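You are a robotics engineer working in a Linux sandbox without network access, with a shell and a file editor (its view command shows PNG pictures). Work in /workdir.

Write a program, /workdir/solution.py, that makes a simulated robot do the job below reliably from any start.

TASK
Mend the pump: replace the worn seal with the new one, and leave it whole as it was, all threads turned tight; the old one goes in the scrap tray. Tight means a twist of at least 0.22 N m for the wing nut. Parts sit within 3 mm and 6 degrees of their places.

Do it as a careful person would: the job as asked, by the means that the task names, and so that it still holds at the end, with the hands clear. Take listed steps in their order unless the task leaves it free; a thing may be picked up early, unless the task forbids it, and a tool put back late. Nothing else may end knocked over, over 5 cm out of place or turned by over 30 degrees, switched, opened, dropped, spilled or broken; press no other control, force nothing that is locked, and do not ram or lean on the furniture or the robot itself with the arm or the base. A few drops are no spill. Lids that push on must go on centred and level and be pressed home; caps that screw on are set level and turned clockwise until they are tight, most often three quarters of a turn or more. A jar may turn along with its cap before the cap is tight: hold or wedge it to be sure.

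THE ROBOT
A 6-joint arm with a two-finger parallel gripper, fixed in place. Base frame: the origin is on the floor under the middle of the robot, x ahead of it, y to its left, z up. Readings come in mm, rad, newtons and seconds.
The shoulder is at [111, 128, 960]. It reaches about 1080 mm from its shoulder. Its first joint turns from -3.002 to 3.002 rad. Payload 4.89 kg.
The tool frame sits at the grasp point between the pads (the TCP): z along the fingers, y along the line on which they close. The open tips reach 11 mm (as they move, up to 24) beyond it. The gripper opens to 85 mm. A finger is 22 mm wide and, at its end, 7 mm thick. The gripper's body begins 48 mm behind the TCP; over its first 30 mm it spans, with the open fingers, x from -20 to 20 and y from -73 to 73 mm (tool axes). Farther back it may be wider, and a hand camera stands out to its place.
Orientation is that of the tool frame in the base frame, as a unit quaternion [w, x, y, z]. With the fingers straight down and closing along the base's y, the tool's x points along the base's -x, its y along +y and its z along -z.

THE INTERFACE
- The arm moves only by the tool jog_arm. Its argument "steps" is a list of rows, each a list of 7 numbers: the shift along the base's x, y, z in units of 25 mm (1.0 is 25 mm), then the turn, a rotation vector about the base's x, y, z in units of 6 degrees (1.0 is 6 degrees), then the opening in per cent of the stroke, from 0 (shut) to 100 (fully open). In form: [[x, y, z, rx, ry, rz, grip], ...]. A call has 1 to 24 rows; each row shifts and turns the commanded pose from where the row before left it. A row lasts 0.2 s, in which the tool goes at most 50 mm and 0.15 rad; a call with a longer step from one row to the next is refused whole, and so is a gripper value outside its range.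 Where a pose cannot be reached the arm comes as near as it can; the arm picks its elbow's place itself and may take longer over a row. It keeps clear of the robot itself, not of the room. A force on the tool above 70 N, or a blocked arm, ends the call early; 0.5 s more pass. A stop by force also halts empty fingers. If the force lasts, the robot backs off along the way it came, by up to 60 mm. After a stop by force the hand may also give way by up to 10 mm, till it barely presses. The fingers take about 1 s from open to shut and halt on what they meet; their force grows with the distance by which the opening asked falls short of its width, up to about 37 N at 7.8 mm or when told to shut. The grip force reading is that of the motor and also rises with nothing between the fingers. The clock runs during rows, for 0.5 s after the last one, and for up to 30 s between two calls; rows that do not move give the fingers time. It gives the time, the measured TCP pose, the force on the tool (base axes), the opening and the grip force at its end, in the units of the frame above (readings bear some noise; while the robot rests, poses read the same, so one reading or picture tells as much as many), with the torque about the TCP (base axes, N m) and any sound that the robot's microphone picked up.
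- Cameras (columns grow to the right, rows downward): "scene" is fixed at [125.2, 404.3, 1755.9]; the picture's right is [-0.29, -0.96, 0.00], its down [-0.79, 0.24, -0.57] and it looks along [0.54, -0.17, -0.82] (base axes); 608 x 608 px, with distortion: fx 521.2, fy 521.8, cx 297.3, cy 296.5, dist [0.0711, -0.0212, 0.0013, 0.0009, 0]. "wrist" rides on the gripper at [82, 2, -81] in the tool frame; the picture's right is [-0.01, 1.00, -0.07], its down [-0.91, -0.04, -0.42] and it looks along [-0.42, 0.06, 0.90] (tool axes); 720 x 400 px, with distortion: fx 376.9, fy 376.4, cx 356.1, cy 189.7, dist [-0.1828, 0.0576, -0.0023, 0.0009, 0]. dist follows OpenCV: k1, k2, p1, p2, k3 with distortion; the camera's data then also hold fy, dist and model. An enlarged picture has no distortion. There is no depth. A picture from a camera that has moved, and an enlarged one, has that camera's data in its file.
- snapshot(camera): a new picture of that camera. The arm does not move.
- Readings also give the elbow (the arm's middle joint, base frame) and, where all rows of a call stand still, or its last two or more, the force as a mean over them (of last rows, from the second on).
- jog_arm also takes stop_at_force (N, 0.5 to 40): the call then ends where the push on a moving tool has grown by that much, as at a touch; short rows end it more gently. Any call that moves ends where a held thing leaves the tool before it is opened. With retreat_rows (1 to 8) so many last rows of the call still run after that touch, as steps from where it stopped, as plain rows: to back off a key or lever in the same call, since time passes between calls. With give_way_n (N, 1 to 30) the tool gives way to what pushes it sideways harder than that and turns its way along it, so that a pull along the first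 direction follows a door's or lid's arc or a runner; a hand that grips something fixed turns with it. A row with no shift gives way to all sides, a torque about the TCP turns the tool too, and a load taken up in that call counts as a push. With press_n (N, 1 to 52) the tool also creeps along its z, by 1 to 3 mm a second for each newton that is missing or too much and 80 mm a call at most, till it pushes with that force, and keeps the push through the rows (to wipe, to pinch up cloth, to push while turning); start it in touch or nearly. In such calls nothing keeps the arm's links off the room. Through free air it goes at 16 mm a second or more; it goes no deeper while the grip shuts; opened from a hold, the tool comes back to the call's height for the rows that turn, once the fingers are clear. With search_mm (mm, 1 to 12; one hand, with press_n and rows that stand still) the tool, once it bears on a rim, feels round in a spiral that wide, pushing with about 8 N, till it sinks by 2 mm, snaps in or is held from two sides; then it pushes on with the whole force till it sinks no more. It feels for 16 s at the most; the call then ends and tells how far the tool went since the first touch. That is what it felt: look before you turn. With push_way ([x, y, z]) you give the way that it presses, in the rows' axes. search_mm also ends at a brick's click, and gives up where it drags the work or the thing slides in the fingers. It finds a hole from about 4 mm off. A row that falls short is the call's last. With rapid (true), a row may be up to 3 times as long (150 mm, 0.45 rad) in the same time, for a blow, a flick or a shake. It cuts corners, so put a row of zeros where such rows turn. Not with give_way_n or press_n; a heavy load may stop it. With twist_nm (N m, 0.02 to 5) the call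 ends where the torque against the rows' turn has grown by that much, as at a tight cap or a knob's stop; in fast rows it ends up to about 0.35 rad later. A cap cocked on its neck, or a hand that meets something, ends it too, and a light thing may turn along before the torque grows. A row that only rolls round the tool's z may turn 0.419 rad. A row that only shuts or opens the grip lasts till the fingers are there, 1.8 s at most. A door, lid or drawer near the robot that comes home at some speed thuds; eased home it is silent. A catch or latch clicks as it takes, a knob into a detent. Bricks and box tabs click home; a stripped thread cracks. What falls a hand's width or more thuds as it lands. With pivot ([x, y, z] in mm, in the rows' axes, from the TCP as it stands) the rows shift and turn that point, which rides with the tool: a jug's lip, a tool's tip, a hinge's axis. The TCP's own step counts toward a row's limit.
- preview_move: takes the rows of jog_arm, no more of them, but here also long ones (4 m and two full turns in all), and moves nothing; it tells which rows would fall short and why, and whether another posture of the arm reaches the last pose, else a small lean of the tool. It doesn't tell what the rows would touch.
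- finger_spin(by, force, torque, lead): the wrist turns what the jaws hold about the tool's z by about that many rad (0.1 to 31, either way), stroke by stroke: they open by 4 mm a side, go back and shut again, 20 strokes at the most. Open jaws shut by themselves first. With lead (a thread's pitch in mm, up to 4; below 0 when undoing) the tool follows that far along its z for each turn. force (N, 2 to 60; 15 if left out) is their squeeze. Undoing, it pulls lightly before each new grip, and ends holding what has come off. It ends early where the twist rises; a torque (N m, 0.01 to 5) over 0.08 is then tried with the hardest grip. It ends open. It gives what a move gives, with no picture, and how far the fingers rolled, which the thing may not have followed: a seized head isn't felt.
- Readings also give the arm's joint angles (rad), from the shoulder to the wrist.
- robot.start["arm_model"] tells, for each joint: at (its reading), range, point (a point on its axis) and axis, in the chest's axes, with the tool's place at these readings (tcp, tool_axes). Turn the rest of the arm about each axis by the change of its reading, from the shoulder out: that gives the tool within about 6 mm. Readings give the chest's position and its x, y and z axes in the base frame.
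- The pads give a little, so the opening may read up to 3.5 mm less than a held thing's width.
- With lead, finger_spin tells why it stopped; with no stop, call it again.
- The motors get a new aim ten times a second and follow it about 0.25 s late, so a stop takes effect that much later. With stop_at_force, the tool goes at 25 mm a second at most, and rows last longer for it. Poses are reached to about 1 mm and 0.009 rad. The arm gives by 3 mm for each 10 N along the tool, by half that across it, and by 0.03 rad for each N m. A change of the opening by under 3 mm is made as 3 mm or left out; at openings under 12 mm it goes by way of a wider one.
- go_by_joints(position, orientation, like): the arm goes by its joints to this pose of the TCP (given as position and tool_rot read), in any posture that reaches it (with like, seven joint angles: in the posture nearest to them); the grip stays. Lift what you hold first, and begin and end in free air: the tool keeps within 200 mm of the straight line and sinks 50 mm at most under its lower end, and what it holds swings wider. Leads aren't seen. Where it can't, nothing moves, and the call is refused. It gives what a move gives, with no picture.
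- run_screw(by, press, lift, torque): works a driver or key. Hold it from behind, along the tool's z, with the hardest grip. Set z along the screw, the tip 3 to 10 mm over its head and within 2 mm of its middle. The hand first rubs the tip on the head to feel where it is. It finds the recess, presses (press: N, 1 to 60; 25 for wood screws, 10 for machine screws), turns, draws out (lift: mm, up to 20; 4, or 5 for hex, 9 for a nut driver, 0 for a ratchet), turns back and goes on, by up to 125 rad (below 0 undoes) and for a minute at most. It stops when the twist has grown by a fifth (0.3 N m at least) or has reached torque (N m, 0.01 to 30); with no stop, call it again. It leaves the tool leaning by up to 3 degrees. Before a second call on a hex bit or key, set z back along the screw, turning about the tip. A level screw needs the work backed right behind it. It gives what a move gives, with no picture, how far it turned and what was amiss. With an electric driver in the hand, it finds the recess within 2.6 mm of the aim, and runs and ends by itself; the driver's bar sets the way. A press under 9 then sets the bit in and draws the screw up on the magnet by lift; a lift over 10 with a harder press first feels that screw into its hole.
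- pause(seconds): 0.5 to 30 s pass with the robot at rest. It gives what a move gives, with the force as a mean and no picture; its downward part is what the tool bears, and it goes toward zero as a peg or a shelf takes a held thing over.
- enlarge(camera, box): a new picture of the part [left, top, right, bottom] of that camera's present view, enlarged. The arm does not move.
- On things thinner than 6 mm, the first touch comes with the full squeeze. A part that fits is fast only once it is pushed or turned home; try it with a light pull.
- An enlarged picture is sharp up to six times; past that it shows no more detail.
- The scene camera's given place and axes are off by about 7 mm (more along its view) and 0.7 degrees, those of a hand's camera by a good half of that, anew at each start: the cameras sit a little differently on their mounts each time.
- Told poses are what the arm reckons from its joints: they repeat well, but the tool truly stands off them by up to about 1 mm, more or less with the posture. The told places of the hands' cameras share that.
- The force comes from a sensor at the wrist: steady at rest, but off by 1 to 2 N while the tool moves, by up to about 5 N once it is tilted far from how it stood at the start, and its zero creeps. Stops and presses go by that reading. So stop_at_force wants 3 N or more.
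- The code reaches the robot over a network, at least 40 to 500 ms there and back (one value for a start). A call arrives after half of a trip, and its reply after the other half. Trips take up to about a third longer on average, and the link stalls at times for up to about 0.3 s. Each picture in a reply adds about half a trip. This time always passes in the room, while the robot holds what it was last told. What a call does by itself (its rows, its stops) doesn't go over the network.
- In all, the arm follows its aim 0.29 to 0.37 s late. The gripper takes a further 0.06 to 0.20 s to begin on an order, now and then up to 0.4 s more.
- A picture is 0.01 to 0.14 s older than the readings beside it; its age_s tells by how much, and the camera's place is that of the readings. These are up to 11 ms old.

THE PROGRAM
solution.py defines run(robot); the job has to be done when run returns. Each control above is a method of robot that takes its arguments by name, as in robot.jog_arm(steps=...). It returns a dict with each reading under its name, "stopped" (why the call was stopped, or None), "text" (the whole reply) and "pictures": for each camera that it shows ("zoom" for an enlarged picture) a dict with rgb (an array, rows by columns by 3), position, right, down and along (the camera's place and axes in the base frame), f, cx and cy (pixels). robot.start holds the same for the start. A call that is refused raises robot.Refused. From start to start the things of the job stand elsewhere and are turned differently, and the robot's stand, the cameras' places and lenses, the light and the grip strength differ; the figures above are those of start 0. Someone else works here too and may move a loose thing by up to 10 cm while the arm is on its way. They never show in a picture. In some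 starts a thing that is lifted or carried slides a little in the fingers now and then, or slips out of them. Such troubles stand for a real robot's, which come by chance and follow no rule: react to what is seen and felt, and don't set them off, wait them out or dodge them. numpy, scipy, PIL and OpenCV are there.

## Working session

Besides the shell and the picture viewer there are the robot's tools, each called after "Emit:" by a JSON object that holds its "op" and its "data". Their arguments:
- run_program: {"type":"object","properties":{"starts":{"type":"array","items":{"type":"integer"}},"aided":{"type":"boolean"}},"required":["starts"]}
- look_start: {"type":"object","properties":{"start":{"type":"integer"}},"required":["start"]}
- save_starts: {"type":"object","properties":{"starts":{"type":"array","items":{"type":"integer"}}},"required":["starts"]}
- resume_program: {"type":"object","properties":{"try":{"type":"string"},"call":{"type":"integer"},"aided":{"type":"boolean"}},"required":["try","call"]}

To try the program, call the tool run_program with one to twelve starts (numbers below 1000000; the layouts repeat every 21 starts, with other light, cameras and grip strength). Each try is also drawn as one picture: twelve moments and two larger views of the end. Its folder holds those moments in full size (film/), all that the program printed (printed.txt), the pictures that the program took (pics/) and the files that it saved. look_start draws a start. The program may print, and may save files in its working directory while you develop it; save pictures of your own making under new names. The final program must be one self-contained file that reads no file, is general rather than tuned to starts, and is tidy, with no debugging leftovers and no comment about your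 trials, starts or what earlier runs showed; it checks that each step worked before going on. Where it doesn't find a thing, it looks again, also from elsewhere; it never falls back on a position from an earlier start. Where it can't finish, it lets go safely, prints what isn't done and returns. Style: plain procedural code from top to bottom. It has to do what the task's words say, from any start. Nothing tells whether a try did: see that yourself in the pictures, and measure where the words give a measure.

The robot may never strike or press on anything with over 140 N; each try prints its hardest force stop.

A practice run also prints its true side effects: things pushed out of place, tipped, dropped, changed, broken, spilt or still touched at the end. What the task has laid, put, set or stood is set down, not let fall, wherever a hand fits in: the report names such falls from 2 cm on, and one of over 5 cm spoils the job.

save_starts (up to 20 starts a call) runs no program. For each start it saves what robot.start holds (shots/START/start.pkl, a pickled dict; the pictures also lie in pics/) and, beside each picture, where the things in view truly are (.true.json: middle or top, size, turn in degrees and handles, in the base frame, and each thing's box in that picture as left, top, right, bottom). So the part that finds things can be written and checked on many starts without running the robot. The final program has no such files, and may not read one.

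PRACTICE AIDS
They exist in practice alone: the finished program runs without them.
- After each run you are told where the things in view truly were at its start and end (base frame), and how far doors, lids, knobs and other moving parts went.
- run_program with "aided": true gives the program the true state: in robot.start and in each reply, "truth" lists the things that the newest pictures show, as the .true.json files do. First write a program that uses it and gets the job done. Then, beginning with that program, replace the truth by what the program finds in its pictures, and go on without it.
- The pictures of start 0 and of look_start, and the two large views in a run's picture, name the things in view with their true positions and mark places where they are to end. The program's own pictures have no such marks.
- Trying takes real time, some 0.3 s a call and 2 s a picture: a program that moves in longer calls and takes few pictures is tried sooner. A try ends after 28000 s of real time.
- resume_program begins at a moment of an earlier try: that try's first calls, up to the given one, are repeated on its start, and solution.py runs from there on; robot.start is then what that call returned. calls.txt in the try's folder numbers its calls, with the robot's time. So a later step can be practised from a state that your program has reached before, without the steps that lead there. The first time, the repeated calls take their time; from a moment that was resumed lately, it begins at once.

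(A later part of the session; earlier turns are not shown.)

Emit:
{"op": "run_program", "data": {"starts": [12,13,15,16,17,18,19,20], "aided": true}}

```text
start 12: the program ran to its end; ended at 1427 s after 671 calls; force stops 0; side effects: pp nut1 on the floor; picture: runs/024_start12/film.png
truly, at the start (base frame, mm): pool pump motor middle [713.0, 358.0, 818.0], turned -114.0 degrees; new seal middle [857.0, 248.0, 744.0], turned 156.0 degrees; pump casing middle [705.0, 361.0, 880.0], turned -114.0 degrees; wing nut middle [759.0, 338.0, 902.0], turned 22.0 degrees; wing nut middle [704.0, 412.0, 902.0], turned -84.0 degrees; wing nut middle [667.0, 327.0, 901.0], turned -114.0 degrees; tray top [500.0, 639.0, 739.0], turned -41.0 degrees
truly, at the end (base frame, mm): pool pump motor middle [713.0, 358.0, 818.0], turned -115.0 degrees; new seal middle [857.0, 248.0, 744.0], turned 156.0 degrees; pump casing middle [706.0, 362.0, 880.0], turned -116.0 degrees; wing nut middle [594.0, 436.0, 745.0], turned 31.0 degrees; wing nut middle [666.0, 329.0, 901.0], turned -115.0 degrees; tray top [500.0, 639.0, 739.0], turned -41.0 degrees
While trying to regain first wing nut near: the fingers met something beside the first wing nut.
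While trying to regain second wing nut high: the second wing nut was not found.
While trying to regain second wing nut high: the second wing nut was not found.
While trying to regain second wing nut high: the second wing nut was not found.
While trying to regain second wing nut high: the second wing nut was not found.
While trying to regain second wing nut high: the second wing nut was not found.
While trying to regain second wing nut high: the second wing nut was not found.
While trying to regain second wing nut high: the second wing nut was not found.
Not done: regain second wing nut high; drop second wing nut deck; regain second wing nut deck; clearsecond wing nut; drop third wing nut lean; regain third wing nut lean; clearthird wing nut; drop casing high; regain casing high; clearcasing; drop impeller high; regain impeller high; clearimpeller; drop spring high; regain spring high; drop spring lean; regain spring lean; drop spring deck; regain spring deck; clearspring.

start 13: the program ran to its end; ended at 1045 s after 567 calls; force stops 0; side effects: pp motor is still touched; picture: runs/024_start13/film.png
truly, at the start (base frame, mm): pool pump motor middle [763.0, 229.0, 833.0], turned -45.0 degrees; new seal middle [1097.0, 88.0, 758.0], turned 43.0 degrees; pump casing middle [757.0, 224.0, 897.0], turned -45.0 degrees; wing nut middle [799.0, 266.0, 918.0], turned -45.0 degrees; wing nut middle [708.0, 241.0, 918.0], turned -45.0 degrees; wing nut middle [774.0, 174.0, 918.0], turned -45.0 degrees; tray top [649.0, 499.0, 754.0], turned -30.0 degrees
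truly, at the end (base frame, mm): pool pump motor middle [760.0, 234.0, 833.0], turned -51.0 degrees; seal spring middle [542.0, 494.0, 762.0], turned 14.0 degrees; pump casing middle [465.0, 523.0, 787.0], turned 75.0 degrees; wing nut middle [896.0, 68.0, 759.0], turned -180.0 degrees; tray top [649.0, 499.0, 754.0], turned -30.0 degrees; pump leaflet middle [1241.0, 271.0, 883.0], turned -47.0 degrees; seal card middle [1104.0, 86.0, 751.0], turned -78.0 degrees
truly, parts that move: white mailer right inner wall turns from 90 (shut) to 0 (open) degrees: 0 at the start, 0 to 0 on the way, 0 at the end; white mailer right wall top turns from 90 (shut) to 0 (open) degrees: 0 at the start, 0 to 0 on the way, 0 at the end; white mailer right outer wall turns from 90 (shut) to 0 (open) degrees: 0 at the start, 0 to 0 on the way, 0 at the end; white mailer right back ear turns from 90 (shut) to 0 (open) degrees: 0 at the start, 0 to 0 on the way, 0 at the end; white mailer right lid wing turns from 90 (shut) to 0 (open) degrees: 0 at the start, 0 to 0 on the way, 0 at the end; white mailer right front ear turns from 90 (shut) to 0 (open) degrees: -0 at the start, -0 to -0 on the way, -0 at the end
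While trying to regain spring deck: the spring is not where it was.
While trying to regain spring deck: the arm was stopped (stopped in row 18: the arm was blocked (forearm on something outside); the commanded pose is now the measured one).
While trying to regain spring deck: the arm was stopped (stopped in row 18: the arm was blocked; the commanded pose is now the measured one).
Not done: regain spring deck; clearspring.

start 15: the program ran to its end; ended at 1099 s after 583 calls; force stops 0; side effects: none; picture: runs/024_start15/film.png
truly, at the start (base frame, mm): pool pump motor middle [791.0, -22.0, 831.0], turned 4.0 degrees; new seal middle [1009.0, -6.0, 746.0], turned -100.0 degrees; pump casing middle [792.0, -31.0, 901.0], turned 4.0 degrees; wing nut middle [788.0, 35.0, 927.0], turned 33.0 degrees; wing nut middle [741.0, -60.0, 928.0], turned 19.0 degrees; wing nut middle [847.0, -53.0, 927.0], turned 147.0 degrees; tray top [721.0, 380.0, 741.0], turned -77.0 degrees
truly, at the end (base frame, mm): 
truly, parts that move: white mailer right inner wall turns from 90 (shut) to 0 (open) degrees: 0 at the start, 0 to 0 on the way, 0 at the end; white mailer right lid wing turns from 90 (shut) to 0 (open) degrees: 0 at the start, 0 to 0 on the way, 0 at the end; white mailer right wall top turns from 90 (shut) to 0 (open) degrees: 0 at the start, 0 to 0 on the way, 0 at the end; white mailer right back ear turns from 90 (shut) to 0 (open) degrees: 0 at the start, 0 to 0 on the way, 0 at the end; white mailer right outer wall turns from 90 (shut) to 0 (open) degrees: 0 at the start, 0 to 0 on the way, 0 at the end; white mailer right front ear turns from 90 (shut) to 0 (open) degrees: -0 at the start, -0 to -0 on the way, -0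 at the end
While trying to regain second wing nut high: the second wing nut slipped out of the fingers.
While trying to regain spring high: the spring cannot be reached.
While trying to regain spring high: the spring cannot be reached.
While trying to regain spring high: the spring cannot be reached.
While trying to regain spring high: the spring cannot be reached.
While trying to regain spring high: the spring cannot be reached.
While trying to regain spring high: the spring cannot be reached.
While trying to regain spring high: the spring cannot be reached.
Not done: regain spring high; drop spring lean; regain spring lean; drop spring deck; regain spring deck; clearspring.

start 16: the program ran to its end; ended at 1179 s after 583 calls; force stops 0; side effects: none; picture: runs/024_start16/film.png
truly, at the start (base frame, mm): pool pump motor middle [812.0, -248.0, 832.0], turned -119.0 degrees; new seal middle [784.0, -598.0, 753.0], turned -74.0 degrees; pump casing middle [805.0, -244.0, 898.0], turned -119.0 degrees; wing nut middle [859.0, -274.0, 922.0], turned -18.0 degrees; wing nut middle [808.0, -189.0, 922.0], turned -46.0 degrees; wing nut middle [760.0, -276.0, 920.0], turned -119.0 degrees; tray top [918.0, -53.0, 748.0], turned -90.0 degrees
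truly, at the end (base frame, mm): pool pump motor middle [810.0, -246.0, 832.0], turned -116.0 degrees; new seal middle [767.0, -112.0, 751.0], turned -53.0 degrees; seal spring middle [693.0, -151.0, 757.0], turned 122.0 degrees; brass impeller middle [696.0, -332.0, 754.0], turned -90.0 degrees; pump casing middle [783.0, 96.0, 784.0], turned -90.0 degrees; wing nut middle [744.0, -399.0, 754.0], turned 135.0 degrees; wing nut middle [771.0, -35.0, 754.0], turned 150.0 degrees; wing nut middle [779.0, -473.0, 754.0], turned 135.0 degrees; worn seal middle [807.0, -245.0, 868.0], turned -116.0 degrees; tray top [918.0, -53.0, 748.0], turned -90.0 degrees; scrap tray middle [918.0, -53.0, 757.0], turned -90.0 degrees
truly, parts that move: white mailer right inner wall turns from 90 (shut) to 0 (open) degrees: 0 at the start, 0 to 0 on the way, 0 at the end; white mailer right wall top turns from 90 (shut) to 0 (open) degrees: 0 at the start, 0 to 0 on the way, 0 at the end; white mailer right back ear turns from 90 (shut) to 0 (open) degrees: 0 at the start, 0 to 0 on the way, 0 at the end; white mailer right outer wall turns from 90 (shut) to 0 (open) degrees: 0 at the start, 0 to 0 on the way, 0 at the end; white mailer right lid wing turns from 90 (shut) to 0 (open) degrees: 0 at the start, 0 to 0 on the way, 0 at the end; white mailer right front ear turns from 90 (shut) to 0 (open) degrees: -0 at the start, -0 to -0 on the way, -0 at the end
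While trying to regain first wing nut lean: the first wing nut is not where it was.
While trying to regain spring lean: the spring is not where it was.
While trying to regain spring lean: the spring is not where it was.
While trying to regain spring lean: the spring is not where it was.
While trying to regain spring lean: the spring is not where it was.
While trying to regain spring lean: the spring is not where it was.
While trying to regain spring lean: the spring is not where it was.
While trying to regain spring lean: the spring is not where it was.
Not done: regain spring lean; drop spring deck; regain spring deck; clearspring.

start 17: the program ran to its end; ended at 1278 s after 702 calls; force stops 0; side effects: mb bearing was pushed out of place; picture: runs/024_start17/film.png
truly, at the start (base frame, mm): pool pump motor middle [866.0, 198.0, 839.0], turned -5.0 degrees; new seal middle [1102.0, 175.0, 756.0], turned -172.0 degrees; pump casing middle [865.0, 189.0, 908.0], turned -5.0 degrees; wing nut middle [871.0, 254.0, 932.0], turned -5.0 degrees; wing nut middle [811.0, 169.0, 933.0], turned 79.0 degrees; wing nut middle [915.0, 160.0, 933.0], turned -79.0 degrees; tray top [784.0, 354.0, 751.0], turned 77.0 degrees
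truly, at the end (base frame, mm): pool pump motor middle [890.0, 197.0, 839.0], turned -11.0 degrees; new seal middle [727.0, 229.0, 754.0], turned -154.0 degrees; seal spring middle [862.0, 187.0, 876.0], turned 61.0 degrees; brass impeller middle [658.0, 617.0, 757.0], turned -75.0 degrees; pump casing middle [539.0, 462.0, 788.0], turned -60.0 degrees; wing nut middle [641.0, 357.0, 757.0], turned -163.0 degrees; wing nut middle [877.0, 50.0, 757.0], turned -135.0 degrees; wing nut middle [668.0, 276.0, 757.0], turned 165.0 degrees; worn seal middle [889.0, 193.0, 877.0], turned -11.0 degrees; tray top [785.0, 356.0, 751.0], turned 78.0 degrees; carbon brush box middle [508.0, 732.0, 755.0], turned -22.0 degrees; bearing box middle [445.0, 632.0, 755.0], turned 58.0 degrees; white mailer right inner wall middle [272.0, 726.0, 748.0], turned to 0.0 degrees (shut 90.0, open 0.0); white mailer right lid wing middle [332.0, 923.0, 748.0], turned to 0.0 degrees (shut 90.0, open 0.0); white mailer right back ear middle [277.0, 845.0, 748.0], turned to 0.0 degrees (shut 90.0, open 0.0); white mailer right wall top middle [247.0, 749.0, 748.0], turned to 0.0 degrees (shut 90.0, open 0.0)
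truly, parts that move: white mailer right inner wall turns from 90 (shut) to 0 (open) degrees: 0 at the start, 0 to 0 on the way, 0 at the end; white mailer right wall top turns from 90 (shut) to 0 (open) degrees: 0 at the start, 0 to 0 on the way, 0 at the end; white mailer right back ear turns from 90 (shut) to 0 (open) degrees: 0 at the start, 0 to 0 on the way, 0 at the end; white mailer right outer wall turns from 90 (shut) to 0 (open) degrees: 0 at the start, 0 to 0 on the way, 0 at the end; white mailer right front ear turns from 90 (shut) to 0 (open) degrees: -0 at the start, -0 to -0 on the way, -0 at the end; white mailer right lid wing turns from 90 (shut) to 0 (open) degrees: 0 at the start, 0 to 0 on the way, 0 at the end; white mailer back wall turns from 90 (shut) to 0 (open) degrees: -0 at the start, -0 to -0 on the way, -0 at the end; white mailer front wall turns from 90 (shut) to 0 (open) degrees: 0 at the start, 0 to 0 on the way, 0 at the end
While trying to regain first wing nut near: the fingers met something beside the first wing nut.
While trying to regain third wing nut lean: something is in the way of the third wing nut.
While trying to drop casing high: the pump is not where it was.
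While trying to regain casing high: the casing slipped out of the fingers.
While trying to regain spring deck: the spring is not where it was.
While trying to regain spring deck: the spring is not where it was.
While trying to regain spring deck: the spring is not where it was.
While trying to regain spring deck: the spring is not where it was.
While trying to regain spring deck: the spring slipped out of the fingers.
While trying to regain spring deck: the spring is not where it was.
While trying to regain spring deck: the spring is not where it was.
Not done: regain spring deck; clearspring.

start 18: the program ran to its end; ended at 1059 s after 507 calls; force stops 0; side effects: none; picture: runs/024_start18/film.png
truly, at the start (base frame, mm): pool pump motor middle [826.0, -194.0, 822.0], turned -86.0 degrees; new seal middle [871.0, -408.0, 746.0], turned -63.0 degrees; brass impeller middle [822.0, -195.0, 887.0], turned -86.0 degrees; pump casing middle [817.0, -195.0, 886.0], turned -86.0 degrees; wing nut middle [878.0, -191.0, 909.0], turned 137.0 degrees; wing nut middle [792.0, -148.0, 908.0], turned 2.0 degrees; wing nut middle [798.0, -244.0, 908.0], turned -86.0 degrees; tray top [905.0, 142.0, 741.0], turned -99.0 degrees
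truly, at the end (base frame, mm): pool pump motor middle [826.0, -194.0, 822.0], turned -86.0 degrees; new seal middle [871.0, -408.0, 746.0], turned -63.0 degrees; seal spring middle [712.0, -107.0, 743.0], turned -15.0 degrees; brass impeller middle [765.0, -371.0, 747.0], turned -135.0 degrees; pump casing middle [724.0, 60.0, 775.0], turned -90.0 degrees; wing nut middle [772.0, -63.0, 747.0], turned -15.0 degrees; wing nut middle [848.0, -39.0, 747.0], turned -165.0 degrees; wing nut middle [919.0, -8.0, 747.0], turned -180.0 degrees; worn seal middle [822.0, -195.0, 857.0], turned -86.0 degrees; tray top [905.0, 142.0, 741.0], turned -99.0 degrees; scrap tray middle [905.0, 142.0, 749.0], turned -99.0 degrees; seal card middle [885.0, -395.0, 738.0], turned -101.0 degrees
The pump is mended.

start 19: the program ran to its end; ended at 650 s after 309 calls; force stops 0; side effects: none; picture: runs/024_start19/film.png
truly, at the start (base frame, mm): pool pump motor middle [696.0, 403.0, 824.0], turned -11.0 degrees; new seal middle [867.0, 239.0, 748.0], turned -123.0 degrees; pump casing middle [694.0, 395.0, 888.0], turned -11.0 degrees; wing nut middle [705.0, 454.0, 911.0], turned 17.0 degrees; wing nut middle [643.0, 381.0, 911.0], turned -124.0 degrees; wing nut middle [737.0, 364.0, 910.0], turned -11.0 degrees; tray top [504.0, 646.0, 743.0], turned -33.0 degrees
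truly, at the end (base frame, mm): pool pump motor middle [696.0, 403.0, 824.0], turned -11.0 degrees; new seal middle [867.0, 239.0, 748.0], turned -123.0 degrees; brass impeller middle [695.0, 400.0, 889.0], turned -11.0 degrees; pump casing middle [694.0, 395.0, 888.0], turned -11.0 degrees; wing nut middle [561.0, 441.0, 749.0], turned -150.0 degrees; wing nut middle [677.0, 419.0, 906.0], turned 40.0 degrees; wing nut middle [737.0, 364.0, 910.0], turned -11.0 degrees; tray top [503.0, 646.0, 743.0], turned -33.0 degrees; seal card middle [880.0, 254.0, 740.0], turned -6.0 degrees; scrap tray middle [503.0, 646.0, 751.0], turned -33.0 degrees; pump leaflet middle [986.0, 566.0, 868.0], turned -39.0 degrees
While trying to regain second wing nut deck: the second wing nut is not where it was.
While trying to regain second wing nut deck: the second wing nut is not where it was.
While trying to regain second wing nut deck: the second wing nut is not where it was.
While trying to regain second wing nut deck: the second wing nut is not where it was.
While trying to regain second wing nut deck: the second wing nut is not where it was.
While trying to regain second wing nut deck: the second wing nut is not where it was.
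While trying to regain second wing nut deck: the second wing nut is not where it was.
Not done: regain second wing nut deck; clearsecond wing nut; drop third wing nut lean; regain third wing nut lean; clearthird wing nut; drop casing high; regain casing high; clearcasing; drop impeller high; regain impeller high; clearimpeller; drop spring high; regain spring high; drop spring lean; regain spring lean; drop spring deck; regain spring deck; clearspring.

start 20: the program ran to its end; ended at 1698 s after 719 calls; force stops 0; side effects: none; picture: runs/024_start20/film.png
truly, at the start (base frame, mm): pool pump motor middle [731.0, 471.0, 831.0], turned -101.0 degrees; new seal middle [918.0, 149.0, 749.0], turned -49.0 degrees; pump casing middle [722.0, 473.0, 899.0], turned -101.0 degrees; wing nut middle [785.0, 461.0, 922.0], turned -101.0 degrees; wing nut middle [709.0, 528.0, 922.0], turned -101.0 degrees; wing nut middle [689.0, 428.0, 922.0], turned -101.0 degrees; tray top [545.0, 613.0, 744.0], turned -40.0 degrees
truly, at the end (base frame, mm): pool pump motor middle [731.0, 471.0, 831.0], turned -101.0 degrees; new seal middle [918.0, 149.0, 749.0], turned -49.0 degrees; pump casing middle [722.0, 473.0, 899.0], turned -101.0 degrees; wing nut middle [592.0, 436.0, 751.0], turned -150.0 degrees; wing nut middle [866.0, 359.0, 752.0], turned 36.0 degrees; wing nut middle [689.0, 428.0, 922.0], turned -101.0 degrees; tray top [545.0, 613.0, 744.0], turned -40.0 degrees; bearing box middle [188.0, 668.0, 761.0], turned -96.0 degrees
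While trying to regain second wing nut deck: the second wing nut was not found.
While trying to regain second wing nut deck: the second wing nut was not found.
While trying to regain second wing nut deck: the second wing nut was not found.
While trying to regain second wing nut deck: the second wing nut was not found.
While trying to regain second wing nut deck: the second wing nut was not found.
While trying to regain second wing nut deck: the second wing nut was not found.
While trying to regain second wing nut deck: the second wing nut was not found.
Not done: regain second wing nut deck; clearsecond wing nut; drop third wing nut lean; regain third wing nut lean; clearthird wing nut; drop casing high; regain casing high; clearcasing; drop impeller high; regain impeller high; clearimpeller; drop spring high; regain spring high; drop spring lean; regain spring lean; drop spring deck; regain spring deck; clearspring.
```

```bash
cd /workdir && sh build.sh && wc -l src/*.py solution.py && cat src/a_core.py src/b_shapes.py
```

```text
(no output)
```

```bash
cd /workdir && cat src/d_motion.py src/h_job.py
```

```text
# ---------------------------------------------------------------- the arm

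SHOULDER = np.array([60.0, 0.0, 960.0])
REACH, ROLL_LIMIT, FULL_OPENING = 814.0, 3.02, 85.0
# The arm gives by this many mm for each newton along the tool.
GIVE = 0.3
# Balls (x, y, z, radius) round the hand and its camera, in the tool's axes.
HAND_BALLS = np.array([(0, side * y, z, r) for side in (1, -1) for y, z, r in ((26, 8, 13), (40, -25, 20), (48, -62, 24))]
                      + [(0, 0, z, 44) for z in (-100, -145, -190, -235, -270)] + [(80, 0, -92, 34)], float)


def arm_plane(position, along):
    """For a tool pose: how far the arm is stretched, its plane's normal, and the tool's x at roll 0."""
    wrist = position - 242 * along - SHOULDER
    swing = np.arctan2(wrist[1], wrist[0]) - np.arcsin(134 / max(np.hypot(*wrist[:2]), 135))
    normal = heading(swing + TURN / 4)
    inward = unit(np.cross(normal, along))
    return np.linalg.norm(wrist + 100 * inward - 134 * normal), normal, inward


def roll_of(position, axes):
    inward = arm_plane(position, axes[:, 2])[2]
    return np.arctan2(np.cross(inward, axes[:, 0]) @ axes[:, 2], inward @ axes[:, 0])


def rolled(position, along, roll):
    x = rot(along * roll) @ arm_plane(position, along)[2]
    return np.column_stack([x, np.cross(along, x), along])


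def pointing_down(yaw):
    return np.column_stack([heading(yaw), heading(yaw - TURN / 4), -UP])


def within_reach(position, axes):
    """These axes, leant outward just enough for the arm to reach the position."""
    for _ in range(400):
        stretch, normal, _ = arm_plane(position, axes[:, 2])
        if stretch <= REACH:
            break
        axes = rot(-0.003 * normal) @ axes
    return axes


def at_roll(position, roll):
    return rolled(position, within_reach(position, pointing_down(0.0))[:, 2], roll)


def arm_balls(position, axes):
    _, normal, inward = arm_plane(position, axes[:, 2])
    wrist = position - 242 * axes[:, 2]
    joint = wrist + 100 * inward - 127 * normal
    links = [wrist + a * inward + b * normal for a, b in ((50, 0), (100, 0), (125, 0), (100, -45), (100, -90))]
    links += [joint - 20 * normal] + [joint + d * unit(SHOULDER - joint) for d in range(0, 300, 45)]
    return (np.vstack([position + HAND_BALLS[:, :3] @ axes.T, links]),
            np.append(HAND_BALLS[:, 3], np.full(len(links), 44)))


def note(reply):
    w, x, y, z = reply["tool_rot"]
    arm.update(position=np.array(reply["position"], float), axes=Rotation.from_quat([x, y, z, w]).as_matrix(),
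               force=np.array(reply.get("mean force", reply["contact_force"]), float),
               torque=np.array(reply["wrist_torque"], float), width=reply["width"],
               roll=reply["joint angles"][6], stopped=reply.get("stopped"))


def wake(robot):
    note(robot.start)
    lens = robot.start["pictures"]["wrist"]
    arm.update(robot=robot, aim=arm["position"], aim_axes=arm["axes"], opening=FULL_OPENING, bias=np.zeros(6),
               knocks=0, lens=lens, mount=(np.array(lens["position"]) - arm["position"]) @ arm["axes"],
               mount_axes=np.array([lens["right"], lens["down"], lens["along"]]) @ arm["axes"])


def row(shift=(0, 0, 0), turn=(0, 0, 0), opening=None):
    if opening is not None:
        arm["opening"] = opening
    return [*map(float, np.divide(shift, 25)), *map(float, np.degrees(turn) / 6),
            float(100 * arm["opening"] / FULL_OPENING)]


def held_part():
    return next((part for part in work.get("parts", {}).values() if part["place"] == "hand"), None)


def jog(rows, **options):
    """Runs the rows, keeping track of the commanded pose and of the grip. False if something stopped them."""
    for first in range(0, len(rows), 24):
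        note(arm["robot"].jog_arm(steps=rows[first:first + 24], **options))
        for step in rows[first:first + 24]:
            arm["aim"] = arm["aim"] + 25 * np.array(step[:3])
            arm["aim_axes"] = rot(6 * np.radians(step[3:6])) @ arm["aim_axes"]
        # The joints stick a little, so the next move makes up for only a part of a small error.
        error = arm["position"] - arm["aim"]
        arm["aim"] = arm["position"] - np.clip(0.75 * error, -1, 1)
        arm["aim_axes"] = rot(-np.clip(0.75 * rotvec(arm["axes"] @ arm["aim_axes"].T), -0.008, 0.008)) @ arm["axes"]
        if arm["stopped"]:
            arm["aim"][2] = arm["position"][2]
        elif "press_n" in options:
            arm["aim"][2] = arm["position"][2] - GIVE * options["press_n"]
        elif abs(error[2]) > 1.5:
            sprung = 1 + 1.6 * GIVE * abs(arm["force"][2])
            arm["aim"][2] = arm["position"][2] - np.clip(error[2], -sprung, sprung)
        part = held_part()
        if part and arm["width"] < 1.5:
            part["place"], part["pose"][:2] = "lost", arm["position"][:2]
            raise RuntimeError(f"the {part['name']} slipped out of the fingers")
        if arm["stopped"]:
            return False
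    return True


def rows_between(start, start_axes, end, end_axes, pace=40):
    """Rows along a straight line, pace mm each at most, that keep the wrist's roll inside its range."""
    rolls = roll_of(start, start_axes), roll_of(end, end_axes)
    count = max(int(np.ceil(np.linalg.norm(end - start) / pace)), int(abs(rolls[1] - rolls[0]) / 0.2), 1)
    while True:
        frames = [rolled(start + (end - start) * t, unit(start_axes[:, 2] * (1 - t) + end_axes[:, 2] * t),
                         rolls[0] * (1 - t) + rolls[1] * t) for t in np.linspace(0, 1, count + 1)]
        turns = [rotvec(b @ a.T) for a, b in zip(frames, frames[1:])]
        if np.linalg.norm(turns, axis=1).max() < 0.148:
            return [row((end - start) / count, turn) for turn in turns]
        count += 1


def roll_rows(angle, along, pace=0.41, shift=(0, 0, 0)):
    count = max(int(np.ceil(abs(angle) / pace)), 1)
    return [row(np.divide(shift, count), along * angle / count)] * count


def reaches(position, axes, pace, **options):
    """Moves along a straight line. False if the tool met something on the way."""
    for _ in range(3):
        if jog(rows_between(arm["aim"], arm["aim_axes"], position, within_reach(position, axes), pace), **options):
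            return True
        if "left the tool" not in arm["stopped"]:
            break
    return False


def move(position, axes=None, pace=40):
    if not reaches(position, arm["aim_axes"] if axes is None else axes, pace):
        arm["knocks"] += 1
        raise RuntimeError(f"the arm was stopped ({arm['stopped']})")


def touches(position, axes, pace, force):
    """Feels its way toward the pose. True if it met that much force on the way."""
    return not reaches(position, axes, pace, stop_at_force=force)


def rise(height, pace=40):
    move(arm["aim"] + height * UP, pace=pace)


def settle(position, axes, tolerance=0.35):
    """Moves there and corrects until the measured place is right."""
    for _ in range(3):
        move(position, axes)
        if apart(arm["position"], position) < tolerance and abs(arm["position"][2] - position[2]) < 2 * tolerance:
            break


def set_opening(opening):
    jog([row(opening=opening)])


def travel(position, axes, hanging=25):
    """Goes up, across above everything on the table, and down. What the hand holds hangs that far below the TCP."""
    height = max(work["top"] + hanging + 22, position[2])
    if apart(arm["aim"], position) > 15 or np.linalg.norm(rotvec(axes @ arm["aim_axes"].T)) > 0.35:
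        if arm["aim"][2] < height - 8:
            move(np.append(arm["aim"][:2], min(height, work["top"] + hanging + 22)))
        if height > position[2]:
            move(np.append(position[:2], height), axes)
    move(position, axes)


def snapshot():
    picture = arm["robot"].snapshot(camera="wrist")["pictures"]["wrist"]
    return make_view(picture, arm["position"], arm["axes"], arm["width"])


def close_up(point, radius):
    """An enlarged picture of the ball of that radius round the point."""
    lens = arm["lens"]
    local = arm["mount_axes"] @ ((point - arm["position"]) @ arm["axes"] - arm["mount"])
    flat = local[:2] / local[2]
    size = np.array(np.shape(lens["rgb"])[1::-1])
    middle = np.array([lens["cx"], lens["cy"]]) + lens["f"] * flat * (1 + lens.get("dist", [0])[0] * min(flat @ flat, 1))
    half = np.clip(radius * lens["f"] / local[2], size[1] / 10, size[1] / 2 - 1)
    middle = np.clip(middle, half, size - half)
    reply = arm["robot"].enlarge(camera="wrist", box=[int(v) for v in (*(middle - half), *(middle + half))])
    return make_view(reply["pictures"]["zoom"], arm["position"], arm["axes"], arm["width"])



# ---------------------------------------------------------------- parts on the shaft

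NUDGES = [np.zeros(3)] * 2 + [radius * heading(i * TURN / count) for radius, count in ((0.6, 4), (1.1, 6), (1.8, 8))
                              for i in range(count)]


def lift_off(part):
    """Draws a part straight up off the shaft or the studs."""
    look_at_pump()
    require_seen(part, find_on_pump(part))
    grasp(part, shaft_axes())
    rise(seat_of(part)[2] + entry_of(part) + 12 - part["pose"][2], pace=5)


def hold_over(part, goal):
    """Carries the part to above its goal on the pump, and checks both the grip and the pump there."""
    require_square(part)
    carry(part, raised(goal(part), entry_of(part) + 28))
    if not look_in_hand(part):
        raise RuntimeError(f"the {part['name']} cannot be made out in the fingers")
    require_square(part)
    if part["shape"] is not CASING:
        check_pump()


def lower_over(part, goal, sink, force):
    """Lowers the held part over its shaft or stud, trying beside the aim until it sinks that far past the top."""
    entry = entry_of(part)
    touches(*hand_for(part, raised(goal, entry + 3)), 5, force)
    for nudge in NUDGES:
        excess = held_pose(part)[2] - goal[2] - entry
        if arm["stopped"] and excess > 12:
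            break
        if arm["stopped"]:
            if excess > 0.8:
                note_hold(part, raised(held_pose(part), -excess))
            rise(goal[2] + entry + 4 - held_pose(part)[2], pace=4)
            look_in_hand(part)
            require_square(part)
        aim = goal + np.append(nudge, np.zeros(4))
        settle(*hand_for(part, raised(aim, entry + 2)))
        if not touches(*hand_for(part, raised(aim, -6)), 1.5, force):
            break
        if held_pose(part)[2] < goal[2] + entry - sink:
            return
    work["pump lost"] = True
    raise RuntimeError(f"the {part['name']} does not go on")


def shaft_goal(part):
    """The part's seat; a ring is turned so that the fingers pass between the studs."""
    seat = seat_of(part)
    if not part["shape"]["repeat"]:
        seat[5] = pose_from(UP, shaft_axes() @ part["hold"][1], 1)[5]
    return seat


def press_seal(seal):
    """Presses the seal home with the finger tips on either side of the shaft."""
    top, opening = seat_of(seal)[:3] + seal["height"] * UP, 16 * seal["pose"][6]
    settle(np.append(top[:2], seal["pose"][2] + seal["height"] + tip_depth(opening) + 8), shaft_axes(), 0.5)
    set_opening(opening)
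    touches(top + (tip_depth(opening) - 3) * UP, shaft_axes(), 2, 6)
    for force in (25, 50, 50):
        jog([row()] * 10, press_n=force)
        gap = arm["position"][2] - tip_depth(opening) - top[2]
        if force == 50 and gap < 1:
            break
    rise(25, pace=5)
    if abs(gap) > 2:
        raise RuntimeError("the new seal does not go home")


def put_on_shaft(part):
    hold_over(part, shaft_goal)
    goal = shaft_goal(part)
    lower_over(part, goal, 1.2 if part["shape"] is SEAL else 4, 6)
    if held_pose(part)[2] > goal[2] + 1.5:
        touches(*hand_for(part, raised(goal, -7)), 2.4, 21)
    release(part, "pump")
    require_seen(part, find_on_pump(part))
    if part["shape"] is SEAL:
        press_seal(part)
    elif part["pose"][2] > goal[2] + 3:
        raise RuntimeError(f"the {part['name']} is not down on its seat")
    rise(40)
    look_at_pump()


# ---------------------------------------------------------------- the wing nuts

PITCH = 1.0
# The nuts are turned to this twist, safely above the 0.22 N m asked.
TIGHT = 0.36


def nut_grip(nut, roll):
    """The hand pose on a nut's hub at this roll of the wrist."""
    hub = nut["pose"][:3] + 6 * UP
    along = at_roll(hub + 26 * UP, 0)[:, 2]
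    position = hub - (tip_depth(nut["width"]) + nut["tips"] - 6 + 6 * np.hypot(*along[:2])) * along
    return position, rolled(position, along, roll)


def note_rest():
    """Notes what the force sensor reads while the hand touches nothing."""
    arm["rest"] = arm["force"][2], arm["torque"][2]


def grip_hub(nut, roll):
    note_rest()
    move(*nut_grip(nut, roll), pace=10)
    set_opening(0)


def take_new_grip(nut, roll):
    """Lets the nut go, rolls the wrist above its wings and comes down round it again."""
    above = arm["aim"] + 25 * UP
    axes = at_roll(above, arm["roll"])
    jog([row(opening=open_width(nut))] + rows_between(arm["aim"], arm["aim_axes"], above, axes)
        + roll_rows(roll - arm["roll"], axes[:, 2]))
    grip_hub(nut, roll)


def turn_nut(nut, roll, pace=0.41, **options):
    """Rolls the wrist to there, following the thread. False if the twist stopped it."""
    start = arm["roll"]
    free = jog(roll_rows(roll - start, arm["aim_axes"][:, 2], pace, PITCH * (start - roll) / TURN * UP), **options)
    nut["pose"][2] -= PITCH * (arm["roll"] - start) / (2 * ROLL_LIMIT)
    nut["pose"][5] = np.arctan2(arm["axes"][1, 0], arm["axes"][0, 0])
    require_seen(nut, arm["width"] > 0.7 * nut["width"])
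    return free


def stroke(nut, roll, **options):
    """Turns the nut as far as that roll. The first half turn swings the hand round the stud and so shows its axis."""
    if abs(roll - arm["roll"]) > np.pi:
        start = arm["position"]
        if not turn_nut(nut, arm["roll"] + np.copysign(np.pi, roll), **options):
            return False
        nut["pose"][:2] += ((start + arm["position"]) / 2 - nut_grip(nut, 0)[0])[:2]
    return turn_nut(nut, roll, **options)


def comes_off():
    """A light pull tells a free nut from one that is on its thread."""
    start = arm["position"][2]
    jog([row((4 + GIVE * max(arm["force"][2] - arm["rest"][0], 0)) * UP), row(), row()])
    return arm["force"][2] - arm["rest"][0] > -2.5 and arm["position"][2] - start > 1.5


def unscrew(nut):
    look_at_pump()
    position, axes = nut_grip(nut, 0)
    wings = heading(nut["pose"][5]) @ axes
    roll = min(np.arctan2(wings[1], wings[0]) % np.pi, ROLL_LIMIT)
    arm["opening"] = open_width(nut)
    travel(position + 35 * UP, at_roll(position + 35 * UP, roll))
    require_seen(nut, find_on_pump(nut))
    grip_hub(nut, roll)
    for _ in range(12):
        stroke(nut, -ROLL_LIMIT)
        if nut["pose"][2] > seat_of(nut)[2] + 4.5 and comes_off():
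            nut["hold"] = np.array([0, 0, tip_depth(nut["width"]) + nut["tips"]]), np.diag([1.0, -1, -1])
            nut["place"] = "hand"
            rise(12, pace=4)
            look_in_hand(nut, just_gripped=True)
            return
        take_new_grip(nut, ROLL_LIMIT)
    raise RuntimeError(f"the {nut['name']} does not come off")


def stud_goal(nut):
    """The nut's seat, with the wrist wound back for a full clockwise stroke."""
    seat = seat_of(nut)
    return pose_from(seat[:3], at_roll(seat[:3] + 38 * UP, 0.04 - ROLL_LIMIT) @ nut["hold"][1], seat[6])


def start_thread(nut):
    """Sets the held nut on its stud and turns it under a light push until a pull shows that it has caught."""
    for _ in range(3):
        hold_over(nut, stud_goal)
        goal = stud_goal(nut)
        views = [close_up(goal[:3], 18)]
        stud = fit(views, BARE_STUD, search(views, BARE_STUD, [seat_of(nut)], 2, 0.4), [1, 1, 0, 0, 0, 0, 0], 0.7)
        if support(views, BARE_STUD, stud) > 0.5:
            goal[:2] = stud[:2]
        note_rest()
        lower_over(nut, goal, 1, 4.5)
        jog(roll_rows(ROLL_LIMIT - arm["roll"], arm["aim_axes"][:, 2], 0.26), press_n=7)
        nut["pose"] = raised(goal, held_pose(nut)[2] - goal[2])
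        if not comes_off():
            nut["place"] = "pump"
            return
        rise(10, pace=5)
    raise RuntimeError(f"the {nut['name']} does not catch its thread")


def tighten(nut):
    """Runs the nut down stroke by stroke; near its seat it goes step by step until the twist is enough."""
    for _ in range(12):
        take_new_grip(nut, -ROLL_LIMIT)
        if nut["pose"][2] > seat_of(nut)[2] + 1.9 * PITCH:
            stroke(nut, ROLL_LIMIT, twist_nm=0.3)
        roll, twist = arm["roll"], 0
        while roll < ROLL_LIMIT - 0.05:
            roll = min(roll + (0.38 if twist < 0.1 else 0.1), ROLL_LIMIT)
            turn_nut(nut, roll, 0.13)
            twist = arm["torque"][2] - arm["rest"][1]
            if twist > TIGHT:
                return
    raise RuntimeError(f"the {nut['name']} does not get tight")


def screw_on(nut):
    start_thread(nut)
    tighten(nut)
    release(nut, "pump")
    require_seen(nut, find_on_pump(nut))
    if nut["pose"][2] > seat_of(nut)[2] + 2.5:
        raise RuntimeError(f"the {nut['name']} jams above its seat")
    rise(45)
    look_at_pump()


# ---------------------------------------------------------------- the job

def take(part):
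    """Gets the part into the hand from wherever it is."""
    for _ in range(5):
        if part["place"] == "lost":
            find_again(part)
        if part["place"] == "pump":
            return unscrew(part) if part["shape"] is NUT else lift_off(part)
        if not lies(part) and grip_on_table(part):
            return pick_up(part)
        rearrange(part)
    raise RuntimeError(f"the {part['name']} does not get back on its foot")


def set_aside(name):
    take(work["parts"][name])
    park(work["parts"][name])


def bring_near(name):
    """Moves a part that only a leaning hand can reach to where an upright hand can take it."""
    part = work["parts"][name]
    grip = part["place"] == "table" and grip_on_table(part)
    if not grip or grip[1][2, 2] > -0.9999:
        set_aside(name)


def scrap(name):
    part = work["parts"][name]
    if part["place"] != "tray":
        take(part)
        find_tray()
        poses = [np.array([*work["tray"], 0, 0, yaw, part["pose"][6]]) for yaw in np.arange(0, TURN, TURN / 24)]
        set_down(part, min(poses, key=lambda pose: awkwardness(*hand_for(part, pose), part)))
    find_tray()
    part["pose"][:3] = work["tray"]
    require_seen(part, recognise(part, 32))
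    part["place"] = "tray"


def mount(name):
    part = work["parts"][name]
    take(part)
    if part["shape"] is NUT:
        screw_on(part)
    else:
        put_on_shaft(part)


STEPS = [("find the pump, the scrap tray and the new seal", find_work),
         ("bring the new seal within reach", bring_near, "new seal")]
STEPS += [(f"take off the {name}", set_aside, name) for name in (*NUTS, "casing", "impeller", "spring")]
STEPS += [("put the worn seal in the scrap tray", scrap, "worn seal")]
STEPS += [(f"fit the {name}", mount, name) for name in ("new seal", "spring", "impeller", "casing")]
STEPS += [(f"fit and tighten the {name}", mount, name) for name in reversed(NUTS)]
STEPS += [("make sure that the worn seal is still in the scrap tray", scrap, "worn seal")]


def clear_hand():
    """Sets down what the hand holds, lets go and goes up above everything."""
    part = held_part()
    if part:
        rise(65, pace=5)
        park(part)
    elif arm["opening"] == 0:
        set_opening(min(arm["width"] + 17, FULL_OPENING))
    if arm["aim"][2] < work.get("top", 0) + 40:
        rise(work["top"] + 45 - arm["aim"][2], pace=20)


def attempt(label, step, *arguments):
    """Tries a step a few times, each time afresh from where things then are. True once it has worked."""
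    for again in range(7):
        try:
            if again:
                clear_hand()
            if work.get("pump lost"):
                find_pump_again()
            step(*arguments)
            return True
        except (RuntimeError, arm["robot"].Refused) as trouble:
            print(f"While trying to {label}: {trouble}.")
        if arm["knocks"] > 1:
            break
    return False


def run(robot):
    work.clear()
    wake(robot)
    left = list(STEPS)
    while left and attempt(*left[0]):
        left.pop(0)
    work["pump lost"] = False
    attempt("get the hand clear", clear_hand)
    print("Not done: " + "; ".join(step[0] for step in left) + "." if left else "The pump is mended.")
```

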